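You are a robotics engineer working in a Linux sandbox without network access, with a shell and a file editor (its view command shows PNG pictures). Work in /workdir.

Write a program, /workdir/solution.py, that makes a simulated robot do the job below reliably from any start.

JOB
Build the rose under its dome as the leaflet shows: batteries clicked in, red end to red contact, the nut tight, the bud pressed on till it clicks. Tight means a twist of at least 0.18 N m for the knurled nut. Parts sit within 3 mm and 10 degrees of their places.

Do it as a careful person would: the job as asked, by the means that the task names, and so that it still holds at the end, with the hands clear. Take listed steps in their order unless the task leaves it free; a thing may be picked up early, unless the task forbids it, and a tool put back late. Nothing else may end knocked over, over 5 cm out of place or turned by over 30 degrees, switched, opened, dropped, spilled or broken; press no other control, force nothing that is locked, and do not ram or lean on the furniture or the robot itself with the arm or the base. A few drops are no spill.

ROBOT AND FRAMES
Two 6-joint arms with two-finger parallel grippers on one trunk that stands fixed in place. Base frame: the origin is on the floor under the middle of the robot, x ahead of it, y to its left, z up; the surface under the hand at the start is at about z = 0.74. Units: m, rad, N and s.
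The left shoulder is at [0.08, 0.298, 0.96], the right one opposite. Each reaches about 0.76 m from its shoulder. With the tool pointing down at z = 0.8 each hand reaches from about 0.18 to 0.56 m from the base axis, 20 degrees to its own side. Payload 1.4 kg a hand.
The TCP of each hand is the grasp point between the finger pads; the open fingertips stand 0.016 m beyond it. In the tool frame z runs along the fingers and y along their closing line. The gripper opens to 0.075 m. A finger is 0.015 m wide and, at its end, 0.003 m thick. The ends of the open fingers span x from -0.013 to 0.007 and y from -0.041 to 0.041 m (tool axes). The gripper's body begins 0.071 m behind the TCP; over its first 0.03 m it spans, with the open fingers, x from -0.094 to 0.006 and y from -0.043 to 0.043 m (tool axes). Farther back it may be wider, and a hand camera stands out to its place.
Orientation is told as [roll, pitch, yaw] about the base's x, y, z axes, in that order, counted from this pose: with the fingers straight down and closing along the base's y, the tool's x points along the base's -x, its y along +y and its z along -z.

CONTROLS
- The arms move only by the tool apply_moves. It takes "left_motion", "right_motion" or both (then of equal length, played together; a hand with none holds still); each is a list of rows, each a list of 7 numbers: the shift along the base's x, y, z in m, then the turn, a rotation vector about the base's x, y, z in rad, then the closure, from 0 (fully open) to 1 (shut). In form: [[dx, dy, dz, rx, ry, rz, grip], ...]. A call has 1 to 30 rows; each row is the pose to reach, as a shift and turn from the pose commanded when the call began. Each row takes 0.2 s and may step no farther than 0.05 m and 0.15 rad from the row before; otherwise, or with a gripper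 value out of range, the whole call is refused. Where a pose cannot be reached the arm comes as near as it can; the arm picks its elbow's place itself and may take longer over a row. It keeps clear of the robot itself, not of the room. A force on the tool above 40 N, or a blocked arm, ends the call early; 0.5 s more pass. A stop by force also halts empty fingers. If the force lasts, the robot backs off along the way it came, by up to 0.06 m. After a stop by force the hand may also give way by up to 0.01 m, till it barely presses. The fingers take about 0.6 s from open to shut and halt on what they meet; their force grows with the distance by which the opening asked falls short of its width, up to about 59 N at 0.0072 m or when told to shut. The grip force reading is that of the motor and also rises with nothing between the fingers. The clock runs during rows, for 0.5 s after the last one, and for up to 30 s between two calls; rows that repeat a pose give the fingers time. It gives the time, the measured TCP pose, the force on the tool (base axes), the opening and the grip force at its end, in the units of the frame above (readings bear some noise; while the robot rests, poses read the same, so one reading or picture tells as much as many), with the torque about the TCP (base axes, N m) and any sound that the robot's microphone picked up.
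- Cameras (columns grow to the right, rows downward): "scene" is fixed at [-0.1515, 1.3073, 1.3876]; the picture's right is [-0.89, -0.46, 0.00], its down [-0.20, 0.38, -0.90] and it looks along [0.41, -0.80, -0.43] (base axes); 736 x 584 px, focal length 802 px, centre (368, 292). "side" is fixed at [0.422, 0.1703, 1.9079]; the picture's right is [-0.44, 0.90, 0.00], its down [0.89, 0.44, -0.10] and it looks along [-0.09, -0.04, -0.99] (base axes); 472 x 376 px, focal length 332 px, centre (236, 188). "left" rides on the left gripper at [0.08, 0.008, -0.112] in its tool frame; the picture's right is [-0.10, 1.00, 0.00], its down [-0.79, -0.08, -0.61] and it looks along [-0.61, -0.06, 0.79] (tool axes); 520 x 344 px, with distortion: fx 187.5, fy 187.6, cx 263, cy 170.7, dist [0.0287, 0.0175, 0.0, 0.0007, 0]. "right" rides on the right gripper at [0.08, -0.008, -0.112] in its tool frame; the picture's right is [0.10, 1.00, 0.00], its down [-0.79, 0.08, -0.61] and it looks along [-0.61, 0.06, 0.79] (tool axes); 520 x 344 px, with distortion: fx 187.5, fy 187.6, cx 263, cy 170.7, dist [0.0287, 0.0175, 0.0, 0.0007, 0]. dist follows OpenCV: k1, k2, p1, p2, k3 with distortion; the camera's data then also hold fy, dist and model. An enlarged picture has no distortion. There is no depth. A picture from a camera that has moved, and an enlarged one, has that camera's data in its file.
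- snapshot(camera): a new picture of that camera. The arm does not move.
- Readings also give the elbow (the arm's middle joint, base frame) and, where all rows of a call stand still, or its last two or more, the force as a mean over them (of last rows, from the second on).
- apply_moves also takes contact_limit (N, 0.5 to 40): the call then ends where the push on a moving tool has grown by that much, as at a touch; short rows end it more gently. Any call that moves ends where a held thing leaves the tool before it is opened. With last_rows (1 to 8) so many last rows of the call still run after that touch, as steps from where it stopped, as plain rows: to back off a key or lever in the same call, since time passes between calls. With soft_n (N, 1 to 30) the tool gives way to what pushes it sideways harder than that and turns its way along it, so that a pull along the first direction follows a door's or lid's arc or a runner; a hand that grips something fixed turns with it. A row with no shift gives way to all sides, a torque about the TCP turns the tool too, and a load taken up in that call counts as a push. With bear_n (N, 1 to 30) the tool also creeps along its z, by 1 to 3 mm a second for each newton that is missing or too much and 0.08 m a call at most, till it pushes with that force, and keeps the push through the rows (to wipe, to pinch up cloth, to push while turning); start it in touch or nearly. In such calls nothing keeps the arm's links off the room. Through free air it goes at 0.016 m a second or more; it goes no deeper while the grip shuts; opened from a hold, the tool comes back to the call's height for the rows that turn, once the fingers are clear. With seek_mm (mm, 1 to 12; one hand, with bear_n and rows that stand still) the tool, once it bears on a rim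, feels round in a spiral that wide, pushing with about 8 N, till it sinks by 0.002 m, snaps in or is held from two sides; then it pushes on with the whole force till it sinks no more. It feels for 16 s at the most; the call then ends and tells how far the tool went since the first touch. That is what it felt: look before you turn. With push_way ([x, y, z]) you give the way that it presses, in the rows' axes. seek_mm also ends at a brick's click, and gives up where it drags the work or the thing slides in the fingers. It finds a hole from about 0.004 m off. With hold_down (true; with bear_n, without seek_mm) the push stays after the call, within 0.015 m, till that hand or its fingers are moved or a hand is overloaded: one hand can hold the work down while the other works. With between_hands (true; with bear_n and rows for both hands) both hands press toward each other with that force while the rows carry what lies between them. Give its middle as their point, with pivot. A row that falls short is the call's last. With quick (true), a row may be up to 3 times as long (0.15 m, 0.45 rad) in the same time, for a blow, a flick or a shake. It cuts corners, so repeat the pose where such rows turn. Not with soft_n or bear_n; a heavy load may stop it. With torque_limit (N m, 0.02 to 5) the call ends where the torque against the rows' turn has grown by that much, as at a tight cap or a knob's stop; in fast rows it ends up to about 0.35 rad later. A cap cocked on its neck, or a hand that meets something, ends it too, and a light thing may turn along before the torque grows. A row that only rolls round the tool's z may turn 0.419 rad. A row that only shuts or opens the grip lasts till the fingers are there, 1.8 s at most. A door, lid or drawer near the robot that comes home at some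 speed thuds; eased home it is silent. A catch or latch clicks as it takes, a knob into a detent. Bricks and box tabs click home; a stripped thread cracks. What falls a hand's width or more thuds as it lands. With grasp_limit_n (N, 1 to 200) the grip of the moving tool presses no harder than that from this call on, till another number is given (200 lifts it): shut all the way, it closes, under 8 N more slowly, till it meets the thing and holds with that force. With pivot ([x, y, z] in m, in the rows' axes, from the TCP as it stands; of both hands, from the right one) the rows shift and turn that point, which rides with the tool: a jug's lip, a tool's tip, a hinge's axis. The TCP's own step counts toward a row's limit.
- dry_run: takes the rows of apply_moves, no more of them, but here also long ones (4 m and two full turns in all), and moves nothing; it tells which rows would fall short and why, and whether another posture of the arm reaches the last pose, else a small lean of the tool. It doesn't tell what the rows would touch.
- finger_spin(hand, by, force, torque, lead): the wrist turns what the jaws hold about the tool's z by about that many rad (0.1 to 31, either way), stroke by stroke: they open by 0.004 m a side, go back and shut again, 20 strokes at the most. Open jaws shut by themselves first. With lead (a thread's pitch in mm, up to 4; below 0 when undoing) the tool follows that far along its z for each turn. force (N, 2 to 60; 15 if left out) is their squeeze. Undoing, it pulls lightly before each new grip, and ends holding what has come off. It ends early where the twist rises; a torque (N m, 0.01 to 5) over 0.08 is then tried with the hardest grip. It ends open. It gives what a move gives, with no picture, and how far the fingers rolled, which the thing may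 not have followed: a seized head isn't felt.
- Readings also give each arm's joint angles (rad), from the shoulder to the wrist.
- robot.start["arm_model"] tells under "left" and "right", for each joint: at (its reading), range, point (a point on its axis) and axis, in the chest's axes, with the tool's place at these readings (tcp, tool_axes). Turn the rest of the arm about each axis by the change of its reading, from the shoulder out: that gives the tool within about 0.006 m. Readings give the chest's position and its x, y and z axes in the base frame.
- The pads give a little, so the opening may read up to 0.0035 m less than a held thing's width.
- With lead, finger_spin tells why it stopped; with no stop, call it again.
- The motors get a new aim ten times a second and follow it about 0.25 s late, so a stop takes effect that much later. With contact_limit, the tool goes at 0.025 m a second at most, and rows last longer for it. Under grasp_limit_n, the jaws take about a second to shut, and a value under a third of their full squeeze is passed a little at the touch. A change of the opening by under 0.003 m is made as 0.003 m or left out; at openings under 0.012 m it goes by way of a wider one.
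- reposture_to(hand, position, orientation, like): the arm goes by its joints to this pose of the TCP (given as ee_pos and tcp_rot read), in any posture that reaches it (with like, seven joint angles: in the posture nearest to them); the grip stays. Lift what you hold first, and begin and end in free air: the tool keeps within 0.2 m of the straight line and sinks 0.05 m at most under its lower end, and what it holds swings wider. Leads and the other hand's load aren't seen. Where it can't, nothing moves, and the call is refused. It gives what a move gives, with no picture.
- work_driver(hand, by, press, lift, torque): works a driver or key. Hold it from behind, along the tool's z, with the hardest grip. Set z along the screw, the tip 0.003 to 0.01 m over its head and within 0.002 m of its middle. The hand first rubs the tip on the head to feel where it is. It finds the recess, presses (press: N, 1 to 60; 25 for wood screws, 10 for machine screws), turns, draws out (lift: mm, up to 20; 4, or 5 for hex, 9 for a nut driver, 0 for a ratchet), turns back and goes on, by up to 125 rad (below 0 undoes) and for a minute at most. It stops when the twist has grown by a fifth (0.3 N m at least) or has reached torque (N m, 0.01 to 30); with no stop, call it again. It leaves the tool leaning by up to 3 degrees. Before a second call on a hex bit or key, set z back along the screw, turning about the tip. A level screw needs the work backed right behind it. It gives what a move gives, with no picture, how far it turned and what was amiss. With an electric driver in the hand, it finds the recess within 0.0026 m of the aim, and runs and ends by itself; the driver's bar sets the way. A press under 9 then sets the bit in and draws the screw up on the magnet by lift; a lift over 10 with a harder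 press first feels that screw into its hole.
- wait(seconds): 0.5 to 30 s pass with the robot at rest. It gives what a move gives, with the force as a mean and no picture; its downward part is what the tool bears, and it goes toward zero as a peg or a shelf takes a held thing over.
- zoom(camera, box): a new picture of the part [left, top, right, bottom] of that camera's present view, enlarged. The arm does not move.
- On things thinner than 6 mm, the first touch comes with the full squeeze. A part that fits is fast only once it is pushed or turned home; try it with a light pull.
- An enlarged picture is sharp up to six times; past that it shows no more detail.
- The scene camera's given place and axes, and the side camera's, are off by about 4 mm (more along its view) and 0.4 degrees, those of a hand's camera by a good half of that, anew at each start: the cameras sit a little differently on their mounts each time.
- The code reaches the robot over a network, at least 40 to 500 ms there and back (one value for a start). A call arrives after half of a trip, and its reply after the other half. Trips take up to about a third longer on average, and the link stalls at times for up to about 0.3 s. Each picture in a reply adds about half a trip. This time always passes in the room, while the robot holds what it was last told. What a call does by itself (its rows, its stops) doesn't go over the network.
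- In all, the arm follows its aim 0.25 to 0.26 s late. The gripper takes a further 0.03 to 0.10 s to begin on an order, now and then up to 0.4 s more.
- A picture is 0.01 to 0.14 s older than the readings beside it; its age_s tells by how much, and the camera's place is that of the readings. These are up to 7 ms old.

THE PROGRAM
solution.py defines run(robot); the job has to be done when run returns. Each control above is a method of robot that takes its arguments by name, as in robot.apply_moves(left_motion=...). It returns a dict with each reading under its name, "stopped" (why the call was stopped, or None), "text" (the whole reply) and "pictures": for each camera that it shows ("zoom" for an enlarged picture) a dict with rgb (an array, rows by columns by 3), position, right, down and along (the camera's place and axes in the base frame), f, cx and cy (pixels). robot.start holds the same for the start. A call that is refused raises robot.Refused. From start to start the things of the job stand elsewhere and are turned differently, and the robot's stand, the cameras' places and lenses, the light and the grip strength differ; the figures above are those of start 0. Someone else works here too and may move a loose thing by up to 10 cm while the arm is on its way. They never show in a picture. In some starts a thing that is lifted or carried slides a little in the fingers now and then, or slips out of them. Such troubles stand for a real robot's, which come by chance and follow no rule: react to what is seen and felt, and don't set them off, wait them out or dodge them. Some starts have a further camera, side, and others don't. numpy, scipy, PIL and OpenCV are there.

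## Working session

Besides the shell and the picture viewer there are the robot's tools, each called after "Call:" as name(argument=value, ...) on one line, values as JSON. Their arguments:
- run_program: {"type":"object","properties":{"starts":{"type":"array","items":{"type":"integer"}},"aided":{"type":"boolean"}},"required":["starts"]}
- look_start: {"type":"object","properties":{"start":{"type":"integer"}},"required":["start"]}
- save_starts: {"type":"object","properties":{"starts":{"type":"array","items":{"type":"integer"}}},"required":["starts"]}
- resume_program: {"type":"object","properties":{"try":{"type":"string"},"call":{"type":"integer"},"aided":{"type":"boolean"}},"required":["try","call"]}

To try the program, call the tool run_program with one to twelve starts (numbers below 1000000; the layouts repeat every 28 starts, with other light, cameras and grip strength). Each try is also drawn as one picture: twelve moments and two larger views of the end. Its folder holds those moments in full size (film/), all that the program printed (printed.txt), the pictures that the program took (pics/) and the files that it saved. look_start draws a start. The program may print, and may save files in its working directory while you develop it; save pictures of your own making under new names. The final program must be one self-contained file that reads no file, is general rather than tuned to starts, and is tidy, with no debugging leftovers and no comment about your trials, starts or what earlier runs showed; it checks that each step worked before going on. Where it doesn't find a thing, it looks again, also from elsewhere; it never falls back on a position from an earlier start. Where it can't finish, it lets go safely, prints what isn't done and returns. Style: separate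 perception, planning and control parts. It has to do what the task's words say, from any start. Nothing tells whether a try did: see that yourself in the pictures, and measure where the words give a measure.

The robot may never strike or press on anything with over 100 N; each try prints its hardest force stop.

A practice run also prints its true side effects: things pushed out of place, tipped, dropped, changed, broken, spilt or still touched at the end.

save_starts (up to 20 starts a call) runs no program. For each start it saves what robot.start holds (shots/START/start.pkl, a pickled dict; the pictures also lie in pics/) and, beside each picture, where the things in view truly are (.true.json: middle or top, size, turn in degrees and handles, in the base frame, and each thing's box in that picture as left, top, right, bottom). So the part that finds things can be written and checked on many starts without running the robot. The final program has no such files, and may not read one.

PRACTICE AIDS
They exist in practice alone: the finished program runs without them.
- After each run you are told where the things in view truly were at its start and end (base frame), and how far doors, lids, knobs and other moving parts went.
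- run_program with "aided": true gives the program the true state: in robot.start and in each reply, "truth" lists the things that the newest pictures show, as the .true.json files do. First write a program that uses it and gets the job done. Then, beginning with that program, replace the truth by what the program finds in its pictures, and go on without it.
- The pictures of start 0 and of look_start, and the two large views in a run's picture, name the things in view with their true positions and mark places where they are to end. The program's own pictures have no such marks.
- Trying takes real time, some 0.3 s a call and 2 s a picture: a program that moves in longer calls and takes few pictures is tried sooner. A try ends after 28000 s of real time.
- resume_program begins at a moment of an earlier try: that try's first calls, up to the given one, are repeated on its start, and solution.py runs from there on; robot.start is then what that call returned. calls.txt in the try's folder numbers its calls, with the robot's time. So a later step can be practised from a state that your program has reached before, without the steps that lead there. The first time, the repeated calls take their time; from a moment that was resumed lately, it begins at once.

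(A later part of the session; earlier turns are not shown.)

```bash
cd /workdir && ls && wc -l src/*.py dev/*.py && cat solution.py && cat src/survey.py
```

```text
__pycache__
dev
mont.py
pics
runs
shots
solution.py
src
start0
tmp
    84 src/armmodel.py
   175 src/bench.py
   220 src/calibration.py
    69 src/cameras.py
   149 src/collision.py
    54 src/colours.py
   192 src/control.py
   175 src/fitting.py
   106 src/geometry.py
   109 src/grasps.py
   100 src/kinematics.py
    44 src/leaflet.py
   104 src/meshes.py
   289 src/planner.py
    51 src/robotshape.py
   160 src/shapes.py
    85 src/sight.py
   188 src/skills.py
   218 src/spotting.py
    70 src/survey.py
   126 src/views.py
    81 dev/basic.py
    31 dev/calib_log.py
     8 dev/colors.py
    60 dev/d_survey.py
    42 dev/devjob.py
    16 dev/draw.py
     9 dev/ed.py
    43 dev/fitflex.py
    53 dev/harness.py
    16 dev/layouts.py
    15 dev/look.py
     4 dev/looks.py
    23 dev/m_arm.py
    21 dev/m_base.py
    28 dev/m_boards.py
    11 dev/m_bud.py
    14 dev/m_calyx.py
    18 dev/m_dome.py
    15 dev/m_grip.py
    30 dev/m_grip2.py
    25 dev/m_grip3.py
    10 dev/m_lay.py
    25 dev/m_leaf.py
    14 dev/m_leaflet.py
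    33 dev/m_ortho.py
    34 dev/m_petal.py
    23 dev/m_petal2.py
    29 dev/m_rest.py
    50 dev/m_ring.py
    12 dev/m_stand.py
    74 dev/mfit.py
    63 dev/pba.py
    87 dev/sfm.py
     8 dev/show.py
    18 dev/t.py
    27 dev/t_cal.py
    38 dev/t_det.py
    24 dev/t_kin.py
    13 dev/t_off.py
    34 dev/t_plan.py
    16 dev/t_stick.py
    14 dev/t_stiff.py
    15 dev/t_x.py
  3992 total
import sys; sys.path.insert(0,'/workdir/dev')
from devjob import *
def fetch(H,step):
    b=H.bench; models={h:a.model for h,a in H.arms.items()}
    plans=[(pl.pick(pl.thing.pose),pl) for pl in [Planner(models,b,t,step) for t in b.of(step.kind) if t.holder is None]]
    m,pl=min([p for p in plans if p[0]],key=lambda p:p[0].cost); th=pl.thing; note('plan',step.name,m.hand,round(m.cost,1),np.arccos(-m.tool[2,2])/DEG+1)
    while True:
        if th.holder is None: H.pick(th,m)
        hand=th.holder.hand; p=pl.seat(hand,H.held(th))
        if p: return th,p
        h=pl.handover(hand,H.held(th))
        if h: H.hand_over(th,h); continue
        H.set_down(th,pl.stage(hand,H.held(th))); m=pl.pick(th.pose)
def run(robot):
    H=begin(robot); base=H.bench.of(BASE)[0]; rig=H.rig
    step=STEPS[1]; th,p=fetch(H,step); save(H,rig,'held'); hand=p.hand
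    PECKS[:]=PECKS[:1]
    try: goal,tip=H.put_in(th,step,base,p)
    except Trouble as e: note(str(e)); return
    for F in (5,10,15,20,25,30):
        rig.heard=''; at_=rig.press(hand,goal,-F*UP); note('press',F,apply(at_,tip)-apply(goal,tip),apply(H.arms[hand].pose,tip)-apply(goal,tip),'click' in rig.heard)
    print(rig.reply['text'])
    H.aim(th,step,base,inverse(base.pose)@p.part,NARROW); th.put_on(base,p.part); H.let_go(hand,p.opening)
import numpy as np
from geometry import *
from kinematics import *
from shapes import *
from bench import *
from planner import *

# ----------------------------------------------------------------------------
# The first round of pictures, from high above the bench.
# ----------------------------------------------------------------------------
SURVEY_POSTURES = np.array([
    [-0.18, -0.01, 1.93, 1.37, 0.99, 0.40], [-0.39, 0.69, 0.65, 1.40, 1.09, 1.48], [0.93, -0.93, 2.29, 1.19, 2.24, 1.56],
    [0.66, -0.30, 2.07, 0.85, 1.58, 0.56], [-0.46, -0.10, 1.88, 1.20, 1.01, -1.23], [-1.34, -0.21, 2.05, 0.71, 0.76, -1.86],
    [-1.09, 0.17, 1.64, 1.04, 0.91, -1.77], [-0.40, 0.80, 0.66, 1.37, 1.18, -1.84], [0.07, 0.44, 1.45, 0.91, 2.19, -1.94],
    [0.50, 0.10, 0.95, 1.39, 1.32, -1.02], [0.09, 0.44, 1.25, 1.29, 0.99, -1.61], [0.13, 0.15, 1.79, 0.50, 1.07, -0.57]])
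BENCH = np.stack(np.meshgrid(np.arange(0.18, 0.81, 0.03), np.arange(-0.66, 0.76, 0.03), [TABLE_HEIGHT + 0.01]), -1).reshape(-1, 3)


def survey(rig, cameras):
    """Gives the pictures for the calibration, all pictures of the bench, and those of each hand's own fingers."""
    whole, enlarged, fingers = [], [], {}
    for arm in rig.arms.values():
        arm.closure = 0.8
    for index, posture in enumerate(SURVEY_POSTURES):
        rig.follow({hand: [posture] for hand in HANDS})
        for hand in HANDS:
            rig.regain(hand)
            whole.append(cameras.take(hand))
            width, height = whole[-1].size
            enlarged += [cameras.take(hand, [left, 0, left + width / 2, height / 2]) for left in (0, width / 2)]
            if index == 0:
                fingers[hand] = [whole[-1], cameras.enlarge(hand, apply(rig.arms[hand].tool, [[0, 0, 0.03], [0, 0, -0.065]]))]
    rig.follow({hand: [PARKED] for hand in HANDS})
    for camera in cameras.fixed:
        whole += [cameras.take(camera)] + cameras.tiles(camera, BENCH, 2.6)
    return whole, whole + enlarged, fingers


def calibrate(cameras, whole, views, fingers):
    """Finds the arms' errors and the cameras' places; gives how many features each hand's pictures shared."""
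    calibration = cameras.calibration
    cameras.balance([view for view in views if view.camera not in HANDS or view not in whole])
    for view in whole + sum(fingers.values(), []):
        view.palette = cameras.palettes[view.camera]
    for hand in HANDS:
        calibration.seat_camera(hand, fingers[hand])
    calibration.place(whole)
    for view in whole:
        calibration.add(view)
    return calibration.solve()


def first_look(rig, cameras):
    """Calibrates the robot and finds what is on the bench."""
    whole, views, fingers = survey(rig, cameras)
    calibration, bench = cameras.calibration, Bench()
    calibrate(cameras, whole, views, fingers)
    calibration.pin(views)
    chart = Chart(views, BENCH_LOW, BENCH_HIGH)
    bench.find_table(chart)
    calibration.level(bench.find_flat_things(chart))
    calibration.pin(views)
    chart = Chart(views, BENCH_LOW, BENCH_HIGH)
    bench.find_leaflet(calibration.points, views)
    bench.find_tall_things(chart)
    bench.find_small_parts(chart)
    for thing in bench.of(BASE) + bench.of(CALYX):
        thing.pose = spun_to_marks(thing.kind, thing.pose, best_views(views, thing.middle, thing.kind.mesh.radius, 8))
    calibration.views = calibration.features = calibration.links = []
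    return bench
```

```bash
cd /workdir && cat src/control.py src/cameras.py
```

```text
import numpy as np
from scipy.spatial.transform import Rotation
from geometry import *
from kinematics import *
from armmodel import *
from robotshape import *

# ----------------------------------------------------------------------------
# CONTROL: rows for the arms, with their errors and their friction made up for.
# ----------------------------------------------------------------------------
FRICTION_LAG = np.array([3.5, 10.0, 3.5, 3.5, 5.8, 5.8]) * 1e-3
ROW_SHIFT, ROW_TURN, ROW_JOINT = 0.044, 0.13, 0.25
MOST_ROWS = 30


class Trouble(Exception):
    """A step did not go as planned."""


class Stance:
    """How an arm stands at rest: its readings, how far they lag the command, and its opening."""

    def __init__(self, model, joints, lag, width):
        self.model, self.joints, self.lag, self.width = model, joints, lag, width

    @property
    def true_joints(self):
        return self.joints + self.model.joint_errors(self.joints, self.lag)

    @property
    def tool(self):
        return self.model.tool(self.joints, self.lag)


class Arm:
    """What is known of one arm and what it was last told."""

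    def __init__(self, model, reply):
        self.model, self.hand, self.chain = model, model.hand, model.chain
        self.command, self.command_known = read_tool(reply, self.hand), False
        self.closure, self.weight = 0.0, 0.0
        self.read(reply)

    def read(self, reply):
        self.reading = list(reply[self.hand + "_joint angles"])
        joints = read_joints(reply, self.hand)
        lag = np.nan_to_num(self.chain.solve(self.command) - joints)
        self.stance = Stance(self.model, joints, lag, reply[self.hand + "_width"])

    @property
    def pose(self):
        return self.stance.tool

    @property
    def joints(self):
        return self.stance.true_joints

    @property
    def width(self):
        return self.stance.width

    def opening(self, width):
        """Sets the opening for the rows to come."""
        self.closure = float(np.clip(1 - width / FULL_OPENING, 0, 1))

    def yielding(self, joints, force):
        """How far the joints have to lag for the tool to push with this force."""
        return self.chain.jacobian(joints)[:3].T @ force / JOINT_STIFFNESS

    def commands(self, path, pushes=None):
        """Poses to command so that the true joints pass these angles in turn, with the tool pushing so."""
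        before, poses = self.joints, []
        drag = np.clip((self.stance.lag - self.yielding(before, self.weight * UP)) / FRICTION_LAG, -1, 1)
        for joints, push in zip(path, np.zeros((len(path), 3)) if pushes is None else pushes):
            drag = np.clip(drag + (joints - before) / 0.002, -1, 1)
            lag = drag * FRICTION_LAG + self.yielding(joints, push + self.weight * UP)
            readings = joints - self.model.joint_errors(joints - self.model.values[self.model.ZERO], lag)
            poses.append(self.chain.forward(readings + lag))
            before = joints
        return poses

    def paced(self, path, speed):
        """The joint angles for each row along a path from where the arm stands; speed 1 is the fastest."""
        corners = np.vstack([self.joints, path])
        parts = np.ceil(abs(np.diff(corners, axis=0)).max(1) / 0.03 + 1e-9).astype(int)
        dense = np.vstack([np.linspace(a, b, n, endpoint=False) for a, b, n in zip(corners, corners[1:], parts)]
                          + [corners[-1]])
        tools = self.chain.forward(dense)
        steps = np.max([np.linalg.norm(np.diff(tools[:, :3, 3], axis=0), axis=1) / ROW_SHIFT,
                        turn_angles(tools[1:], tools[:-1]) / ROW_TURN,
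                        abs(np.diff(dense, axis=0)).max(1) / ROW_JOINT], 0)
        way = np.r_[0, np.cumsum(steps + 1e-9)] / speed
        shares = np.r_[0.5, np.ones(max(0, int(np.ceil(way[-1] - 1.5)))), 0.65, 0.3, 0.1]
        marks = np.cumsum(shares) / shares.sum() * way[-1]
        return np.column_stack([np.interp(marks, way, angles) for angles in dense.T])

    def line(self, tools):
        """The joint angles on straight lines from where the tool is through these poses."""
        corners = [self.pose, *tools]
        path = self.model.solve(np.vstack([between(a, b, 9)[1:] for a, b in zip(corners, corners[1:])]))
        if self.model.slack(path).min() < -0.01:
            raise Trouble(f"the {self.hand} arm cannot reach there")
        return path


class Rig:
    """The robot's controls."""

    def __init__(self, robot, models):
        self.robot, self.reply = robot, robot.start
        self.arms = {hand: Arm(models[hand], robot.start) for hand in HANDS}
        self.heard = ""

    def call(self, name, **arguments):
        self.reply = getattr(self.robot, name)(**arguments)
        self.heard += self.reply["text"]
        return self.reply

    def read(self, hands):
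        for hand in hands:
            self.arms[hand].read(self.reply)

    def stances(self):
        return {hand: arm.stance for hand, arm in self.arms.items()}

    def play(self, poses, **options):
        """Commands these poses for each hand, a row each; gives the reason if a call ended early."""
        count = max(map(len, poses.values()))
        for first in range(0, count, MOST_ROWS):
            motions = {}
            for hand, row_poses in poses.items():
                arm = self.arms[hand]
                batch = [row_poses[min(row, len(row_poses) - 1)] for row in range(first, min(count, first + MOST_ROWS))]
                motions[hand + "_motion"] = [[*map(float, difference(goal, arm.command)), arm.closure] for goal in batch]
                arm.command = batch[-1]
            stopped = self.call("apply_moves", **motions, **options)["stopped"]
            if stopped or "bear_n" in options:
                for hand in poses:
                    self.arms[hand].command, self.arms[hand].command_known = read_tool(self.reply, hand), False
            self.read(poses)
            if stopped:
                return stopped
        return None

    def regain(self, hand):
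        """Makes the commanded pose known again; only in free air."""
        arm = self.arms[hand]
        if not arm.command_known:
            angles = Rotation.from_matrix(arm.command[:3, :3] @ TOOL_DOWN).as_euler("xyz")
            self.call("reposture_to", hand=hand, position=arm.command[:3, 3].tolist(), orientation=angles.tolist(),
                      like=arm.reading)
            arm.command_known = True
            self.read([hand])

    def follow(self, paths, speed=1.0):
        """Moves the hands along paths of true joint angles."""
        stopped = self.play({hand: self.arms[hand].commands(self.arms[hand].paced(path, speed))
                             for hand, path in paths.items()})
        if stopped:
            raise Trouble(stopped)

    def glide(self, hand, *tools, speed=0.3):
        """Moves the tool in straight lines through these poses."""
        self.follow({hand: self.arms[hand].line(tools)}, speed)

    def trim(self, hand, goal, point, within):
        """Corrects the tool until this point in its frame lies where it would at the goal."""
        arm, aim = self.arms[hand], goal
        for _ in range(3):
            miss = apply(goal, point) - apply(arm.pose, point)
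            if np.linalg.norm(miss * (1, 1, 0.5)) < within:
                return
            self.glide(hand, aim)
            aim = shifted(aim, 0.6 * (apply(goal, point) - apply(arm.pose, point)))

    def press(self, hand, goal, force):
        """Goes to a pose, pushes there with this force and eases off; gives the tool's pose at the height of the push."""
        arm = self.arms[hand]
        joints, rows = arm.line([goal])[-1], int(np.linalg.norm(force) / 4) + 2
        ramp = np.r_[np.linspace(0, 1, rows + 1)[1:], 1][:, None] * force
        self.play({hand: arm.commands(np.r_[np.linspace(arm.joints, joints, rows + 1)[1:], [joints]], ramp)})
        pressed = arm.pose
        self.play({hand: arm.commands([arm.joints] * (rows // 2), np.linspace(force, 0 * force, rows // 2 + 1)[1:])})
        return pressed

    def open_to(self, hand, width):
        self.arms[hand].opening(width)
        self.play({hand: [self.arms[hand].command]})

    def shut(self, hand, force=200):
        self.arms[hand].closure = 1.0
        self.play({hand: [self.arms[hand].command]}, grasp_limit_n=force)
import numpy as np
from geometry import *
from kinematics import *
from views import *
from shapes import *

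# ----------------------------------------------------------------------------
# Taking pictures.
# ----------------------------------------------------------------------------
SHARPEST_ZOOM = 6


class Cameras:
    """Takes whole and enlarged pictures."""

    def __init__(self, rig, calibration):
        self.rig, self.calibration = rig, calibration
        self.lenses = {name: View(name, picture, rig.stances()) for name, picture in rig.robot.start["pictures"].items()}
        self.fixed = [name for name in self.lenses if name not in HANDS]
        self.palettes = {}

    def balance(self, views):
        """Learns each camera's colour cast from these pictures of the bench."""
        for camera in self.lenses:
            self.palettes[camera] = Palette(table_tint([view.rgb for view in views if view.camera == camera]))
        for view in views:
            view.palette = self.palettes[view.camera]

    def take(self, camera, box=None):
        if box is None:
            picture = self.rig.call("snapshot", camera=camera)["pictures"][camera]
        else:
            picture = self.rig.call("zoom", camera=camera, box=[float(edge) for edge in box])["pictures"]["zoom"]
        view = View(camera, picture, self.rig.stances())
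        view.palette = self.palettes.get(camera)
        self.calibration.place([view])
        return view

    def lens(self, camera):
        """The camera's whole view as it stands now; only its geometry is up to date."""
        view = self.lenses[camera]
        view.stances = self.rig.stances()
        self.calibration.pin([view])
        return view

    def enlarge(self, camera, points):
        """A picture that just holds these points, or None if they are out of view."""
        lens = self.lens(camera)
        pixels = lens.project(points)
        if not lens.inside(pixels.mean(0), 4):
            return None
        low, high = np.clip([pixels.min(0), pixels.max(0)], 0, lens.size)
        span = lens.size * np.clip(((high - low) / lens.size).max() * 1.1, 1 / SHARPEST_ZOOM, 1)
        corner = np.clip((low + high - span) / 2, 0, lens.size - span)
        return self.take(camera, [*corner, *(corner + span)])

    def tiles(self, camera, points, zoom):
        """Enlarged pictures that between them show these points."""
        lens = self.lens(camera)
        pixels = lens.project(points)
        pixels = pixels[lens.inside(pixels)]
        span, views = lens.size / zoom, []
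        corners = np.stack(np.meshgrid(*np.linspace(0, lens.size - span, 16).T), -1).reshape(-1, 2)
        shown = ((pixels[:, None] >= corners) & (pixels[:, None] <= corners + span)).all(-1)
        while shown.sum(0).max(initial=0) > 0.03 * len(pixels):
            best = shown.sum(0).argmax()
            views.append(self.take(camera, [*corners[best], *(corners[best] + span)]))
            shown = shown[~shown[:, best]]
        return views
```

```bash
cd /workdir && cat src/sight.py src/skills.py
```

```text
import numpy as np
from geometry import *
from kinematics import *
from shapes import *
from robotshape import *
from fitting import *
from spotting import *
from bench import *

# ----------------------------------------------------------------------------
# Close looks: parts, what they go into and the hands, all fitted to the same pictures.
# ----------------------------------------------------------------------------
WIDE = (5 * MM, 2.5 * MM, 1.3 * MM, 0.8 * MM)
NARROW = (2 * MM, 1.2 * MM, 0.8 * MM)
STANDING = spread([2 * MM, 2 * MM, 0.3 * MM], [3e-3, 3e-3, 2 * DEG])
SEATED = spread([0.25 * MM, 0.25 * MM, 1 * MM], [0.8 * DEG, 0.8 * DEG, 2.5 * DEG])


def loose(kind, shift=4 * MM, angle=8 * DEG):
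    return free_link(kind, np.eye(4), shift, angle).covariance


def box(centre, radius):
    return centre + radius * np.vstack([np.eye(3), -np.eye(3)])


class Look:
    """The outcome of a fit; nothing changes until it is adopted."""

    def __init__(self, fit, links, tools):
        self.fit, self.links, self.tools = fit, links, tools

    def agreement(self, thing):
        share, count = self.fit.agreement(self.links[thing])
        return share * min(1, count / 25)

    def adopt(self):
        for thing, link in self.links.items():
            thing.local = link.pose
        return self

    def correction(self, arm):
        """What turns a pose among the things into the pose that this arm has to be sent to."""
        return arm.pose @ inverse(self.tools[arm.stance].pose)


class Sight:
    def __init__(self, rig, cameras, bench):
        self.rig, self.cameras, self.bench = rig, cameras, bench

    def pictures(self, hands, points):
        """Enlarged pictures of these points from these hands, and from the fixed camera that sees them best."""
        middle = points.mean(0)
        lenses = [self.cameras.lens(name) for name in self.cameras.fixed]
        fixed = [lens.camera for lens in best_views(lenses, middle, 0.02, 1)]
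        views = [self.cameras.enlarge(camera, points) for camera in [*hands, *fixed]]
        return [view for view in views if view]

    def examine(self, views, doubts, reaches=WIDE, guesses=None):
        """Fits these things, each within its doubt of where it is on its holder, or of a guess at that."""
        tools = self.cameras.calibration.place(views)
        links = {thing: Link((guesses or {}).get(thing, thing.local), doubt) for thing, doubt in doubts.items()}

        def chain(holder, view):
            if holder is None:
                return []
            if not isinstance(holder, Thing):
                return [tools[view.stances[holder.hand]]]
            return chain(holder.holder, view) + [links.get(holder) or Link(holder.local)]

        middle = np.mean([thing.middle for thing in doubts], 0)
        sightings = [(view, thing.kind.mesh, chain(thing, view)) for view in views for thing in doubts]
        sightings += [(view, fingers_shape(stance.width), [tools[stance]]) for view in views for stance in view.stances.values()
                      if np.linalg.norm(stance.tool[:3, 3] - middle) < 0.25]
        scenery = {view: self.bench.scenery(middle, *doubts) + robot_shapes(view.stances, False) for view in views}
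        return Look(Fit(sightings, scenery.get).solve(reaches), links, tools)

    def best_of(self, views, doubts, thing, guesses):
        """The best fit from several guesses at one thing's pose on its holder; a sure one ends the search."""
        looks = []
        for guess in guesses:
            looks.append(self.examine(views, doubts, WIDE, {thing: guess}))
            if looks[-1].agreement(thing) > 0.75:
                break
        return max(looks, key=lambda look: look.agreement(thing))
import numpy as np
from geometry import *
from kinematics import *
from shapes import *
from control import *
from collision import *
from grasps import *
from planner import *
from sight import *
from leaflet import *

# ----------------------------------------------------------------------------
# Picking up, handing over, setting down and putting in.
# ----------------------------------------------------------------------------
GRIP_FORCES = {LARGE_RING: 20, SMALL_RING: 20, PETAL: 40}
PECKS = [(0, 0), (0, 0), (1, 0), (-1, 0), (0, 1), (0, -1), (1, 1), (-1, -1), (1, -1), (-1, 1)]


def note(*words):  # dev
    pass  # dev


class Hands:
    """What the two hands do with one part at a time."""

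    def __init__(self, rig, sight, bench):
        self.rig, self.sight, self.bench, self.arms = rig, sight, bench, rig.arms
        self.grasp = None

    def load(self, hand):
        return next((thing for thing in self.bench.things if thing.holder is self.arms[hand]), None)

    def travel(self, hand, joints, opening=None):
        """Moves a hand to a posture, clear of everything."""
        arm, other, load = self.arms[hand], self.arms[OTHER[hand]], self.load(hand)
        if abs(joints - arm.joints).max() < 0.06:
            return
        obstacles = Obstacles.of([thing.shape for thing in self.bench.things if thing is not load],
                                 arm_balls(other.model, other.joints, other.width, fine=False, first=0)[:, :3])
        width = max(arm.width, opening or 0)
        path = Router(arm.model, obstacles, width, load and load_balls(load.kind, load.local)).route(arm.joints, joints)
        if path is None:
            raise Trouble(f"no clear way for the {hand} arm")
        if opening is not None:
            arm.opening(opening)
        self.rig.follow({hand: path}, 0.6 if load and load.kind is DOME else 1.0)

    def reach(self, hand, tool, opening=None):
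        self.travel(hand, self.arms[hand].model.solve(tool), opening)

    def park(self, hand):
        self.travel(hand, PARKED)

    def held(self, thing):
        """The grasp by which a part is now held."""
        return Grasp(thing.kind, inverse(thing.local), self.grasp.width, places=self.grasp.places, passes=self.grasp.passes)

    def take(self, hand, thing, grasp):
        """Shuts the fingers on a part; tells whether they found it."""
        arm = self.arms[hand]
        self.rig.shut(hand, GRIP_FORCES.get(thing.kind, 200))
        note("shut", arm.width, self.rig.reply[hand + "_grip_force"])  # dev
        return -5 * MM < arm.width - grasp.width < 5 * MM

    def check_hold(self, thing, hands=()):
        """Finds how the part sits in the fingers."""
        views = self.sight.pictures([thing.holder.hand, *hands], thing.points)
        turned = [thing.local @ pose(thing.kind.mesh.middle) @ at(**{axis: angle}) @ pose(-thing.kind.mesh.middle)
                  for axis in ("pitch", "roll", "yaw") for angle in (20, -20)]
        look = self.sight.best_of(views, {thing: loose(thing.kind, 3 * MM)}, thing, [thing.local] + turned)
        note("hold", look, thing)  # dev
        if look.agreement(thing) < 0.35:
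            raise Trouble(f"the {thing.kind.name} is not in the fingers")
        look.adopt()

    def pick(self, thing, move):
        hand, arm, kind = move.hand, self.arms[move.hand], thing.kind
        spin = inverse(thing.pose) @ move.part
        self.park(OTHER[hand])
        self.reach(hand, backed(move.tool, STANDOFF), move.opening)
        views = self.sight.pictures([hand], box(thing.middle, kind.mesh.radius + 8 * MM))
        look = self.sight.examine(views, {thing: loose(kind, 2 * MM, 5 * DEG)})
        note("before pick", look, thing)  # dev
        if look.agreement(thing) < 0.45:
            raise Trouble(f"the {kind.name} is not where it was")
        look.adopt()
        goal = look.correction(arm) @ thing.pose @ spin @ move.grasp.pose
        self.rig.glide(hand, backed(goal, 0.02), goal)
        self.rig.trim(hand, goal, FINGERTIP * UP, 1.3 * MM)
        note("at grasp", difference(arm.pose, goal))  # dev
        if not self.take(hand, thing, move.grasp):
            self.rig.open_to(hand, move.opening)
            self.rig.glide(hand, backed(goal, STANDOFF))
            raise Trouble(f"the fingers missed the {kind.name}")
        self.grasp = move.grasp
        thing.put_on(arm, arm.pose @ inverse(move.grasp.settled))
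        self.rig.glide(hand, *self.lifts(arm, thing))
        self.check_hold(thing)

    def lifts(self, arm, thing):
        """The poses by which a part is lifted clear; it is drawn in if the arm is at full stretch."""
        first = shifted(arm.pose, LIFT / 2 * UP)
        inward = unit((arm.chain.foot - first[:3, 3]) * (1, 1, 0))
        tops = np.array([shifted(first, LIFT / 2 * (UP + inward * share)) for share in (0, 0.5, 1, 2)])
        return [first, *tops[arm.model.slack(arm.model.solve(tops)) > 0.02][:1]]

    def let_go(self, hand, opening):
        arm = self.arms[hand]
        arm.weight = 0.0
        self.rig.open_to(hand, opening)
        self.rig.glide(hand, backed(arm.pose, 0.03))

    def hand_over(self, thing, move):
        giver, taker = thing.holder, self.arms[move.hand]
        self.reach(giver.hand, move.part @ inverse(thing.local))
        self.reach(taker.hand, backed(thing.pose @ move.grasp.pose, STANDOFF), move.opening)
        look = self.sight.examine(self.sight.pictures(HANDS, box(thing.middle, thing.kind.mesh.radius + 8 * MM)),
                                  {thing: loose(thing.kind, 1.5 * MM, 4 * DEG)})
        note("before handover", look, thing)  # dev
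        if look.agreement(thing) < 0.4:
            raise Trouble(f"the {thing.kind.name} is not in the fingers")
        look.adopt()
        goal = look.correction(taker) @ inverse(look.correction(giver)) @ thing.pose @ move.grasp.pose
        self.rig.glide(taker.hand, backed(goal, 0.02), goal)
        self.rig.trim(taker.hand, goal, FINGERTIP * UP, 1.3 * MM)
        note("at handover", difference(taker.pose, goal))  # dev
        if not self.take(taker.hand, thing, move.grasp):
            self.let_go(taker.hand, move.opening)
            raise Trouble(f"the {taker.hand} hand missed the {thing.kind.name}")
        opening, self.grasp = self.grasp.width + 12 * MM, move.grasp
        thing.put_on(taker, taker.pose @ inverse(move.grasp.settled))
        self.let_go(giver.hand, opening)
        self.check_hold(thing, [giver.hand])

    def set_down(self, thing, move):
        arm = thing.holder
        goal = move.part @ inverse(thing.local)
        self.park(OTHER[arm.hand])
        self.reach(arm.hand, shifted(goal, LIFT * UP))
        self.rig.glide(arm.hand, shifted(goal, -1.5 * MM * UP))
        thing.put_on(None, move.part)
        self.let_go(arm.hand, move.opening)

    def doubts_of(self, target):
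        """The doubts about a built-in part and all that carries it."""
        return {target: STANDING} if target.holder is None else {**self.doubts_of(target.holder), target: SEATED}

    def aim(self, thing, step, target, seat, reaches):
        """Looks at the held part over its seat, which is given in the target's frame; gives the tool's pose at the seat."""
        arm = thing.holder
        mouth = apply(shifted(target.pose @ seat, step.mouth * UP), thing.kind.mesh.points)
        mouth = mouth[mouth[:, 2] < mouth[:, 2].min() + 0.03]
        views = self.sight.pictures([arm.hand], np.vstack([mouth, box(mouth.mean(0), 0.035), box(arm.pose[:3, 3], 0.01)]))
        doubts = {**self.doubts_of(target), thing: loose(thing.kind, 1.5 * MM, 3 * DEG)}
        look = self.sight.examine(views, doubts, reaches)
        note("aim", look, thing, target)  # dev
        if look.agreement(thing) < 0.3:
            raise Trouble(f"the {thing.kind.name} is not in the fingers")
        look.adopt()
        return look.correction(arm) @ target.pose @ seat @ inverse(thing.local)

    def put_in(self, thing, step, target, move):
        """Brings a held part over its seat and lowers it until it is in the mouth."""
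        arm, hand = thing.holder, thing.holder.hand
        seat = inverse(target.pose) @ move.part
        self.park(OTHER[hand])
        self.reach(hand, shifted(move.tool, step.entry * UP))
        self.rig.glide(hand, shifted(move.tool, (step.mouth + 8 * MM) * UP))
        for attempt, peck in enumerate(PECKS):
            for _ in range(3):
                goal = shifted(self.aim(thing, step, target, seat, NARROW if attempt else WIDE), np.r_[peck, 0] * MM)
                points = apply(goal @ thing.local, thing.kind.mesh.points)
                tip = apply(inverse(goal), points[points[:, 2] < points[:, 2].min() + MM].mean(0))
                off = np.linalg.norm((apply(goal, tip) - apply(arm.pose, tip))[:2])
                over = shifted(goal, (step.mouth + 3 * MM) * UP)
                self.rig.glide(hand, over)
                self.rig.trim(hand, over, tip, 0.6 * MM)
                note("over", off, apply(arm.pose, tip) - apply(over, tip))  # dev
                if off < 2.5 * MM:
                    break
            depth = min(8 * MM, step.mouth)
            self.rig.glide(hand, shifted(goal, (step.mouth - depth) * UP), speed=0.06)
            lift = (apply(arm.pose, tip) - apply(goal, tip))[2]
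            note("lowered", apply(arm.pose, tip) - apply(goal, tip), step.mouth)  # dev
            if lift < step.mouth - depth + 4 * MM:
                return goal, tip
            self.rig.glide(hand, shifted(goal, (step.mouth + 5 * MM) * UP))
        raise Trouble(f"the {step.name} does not go in")
```

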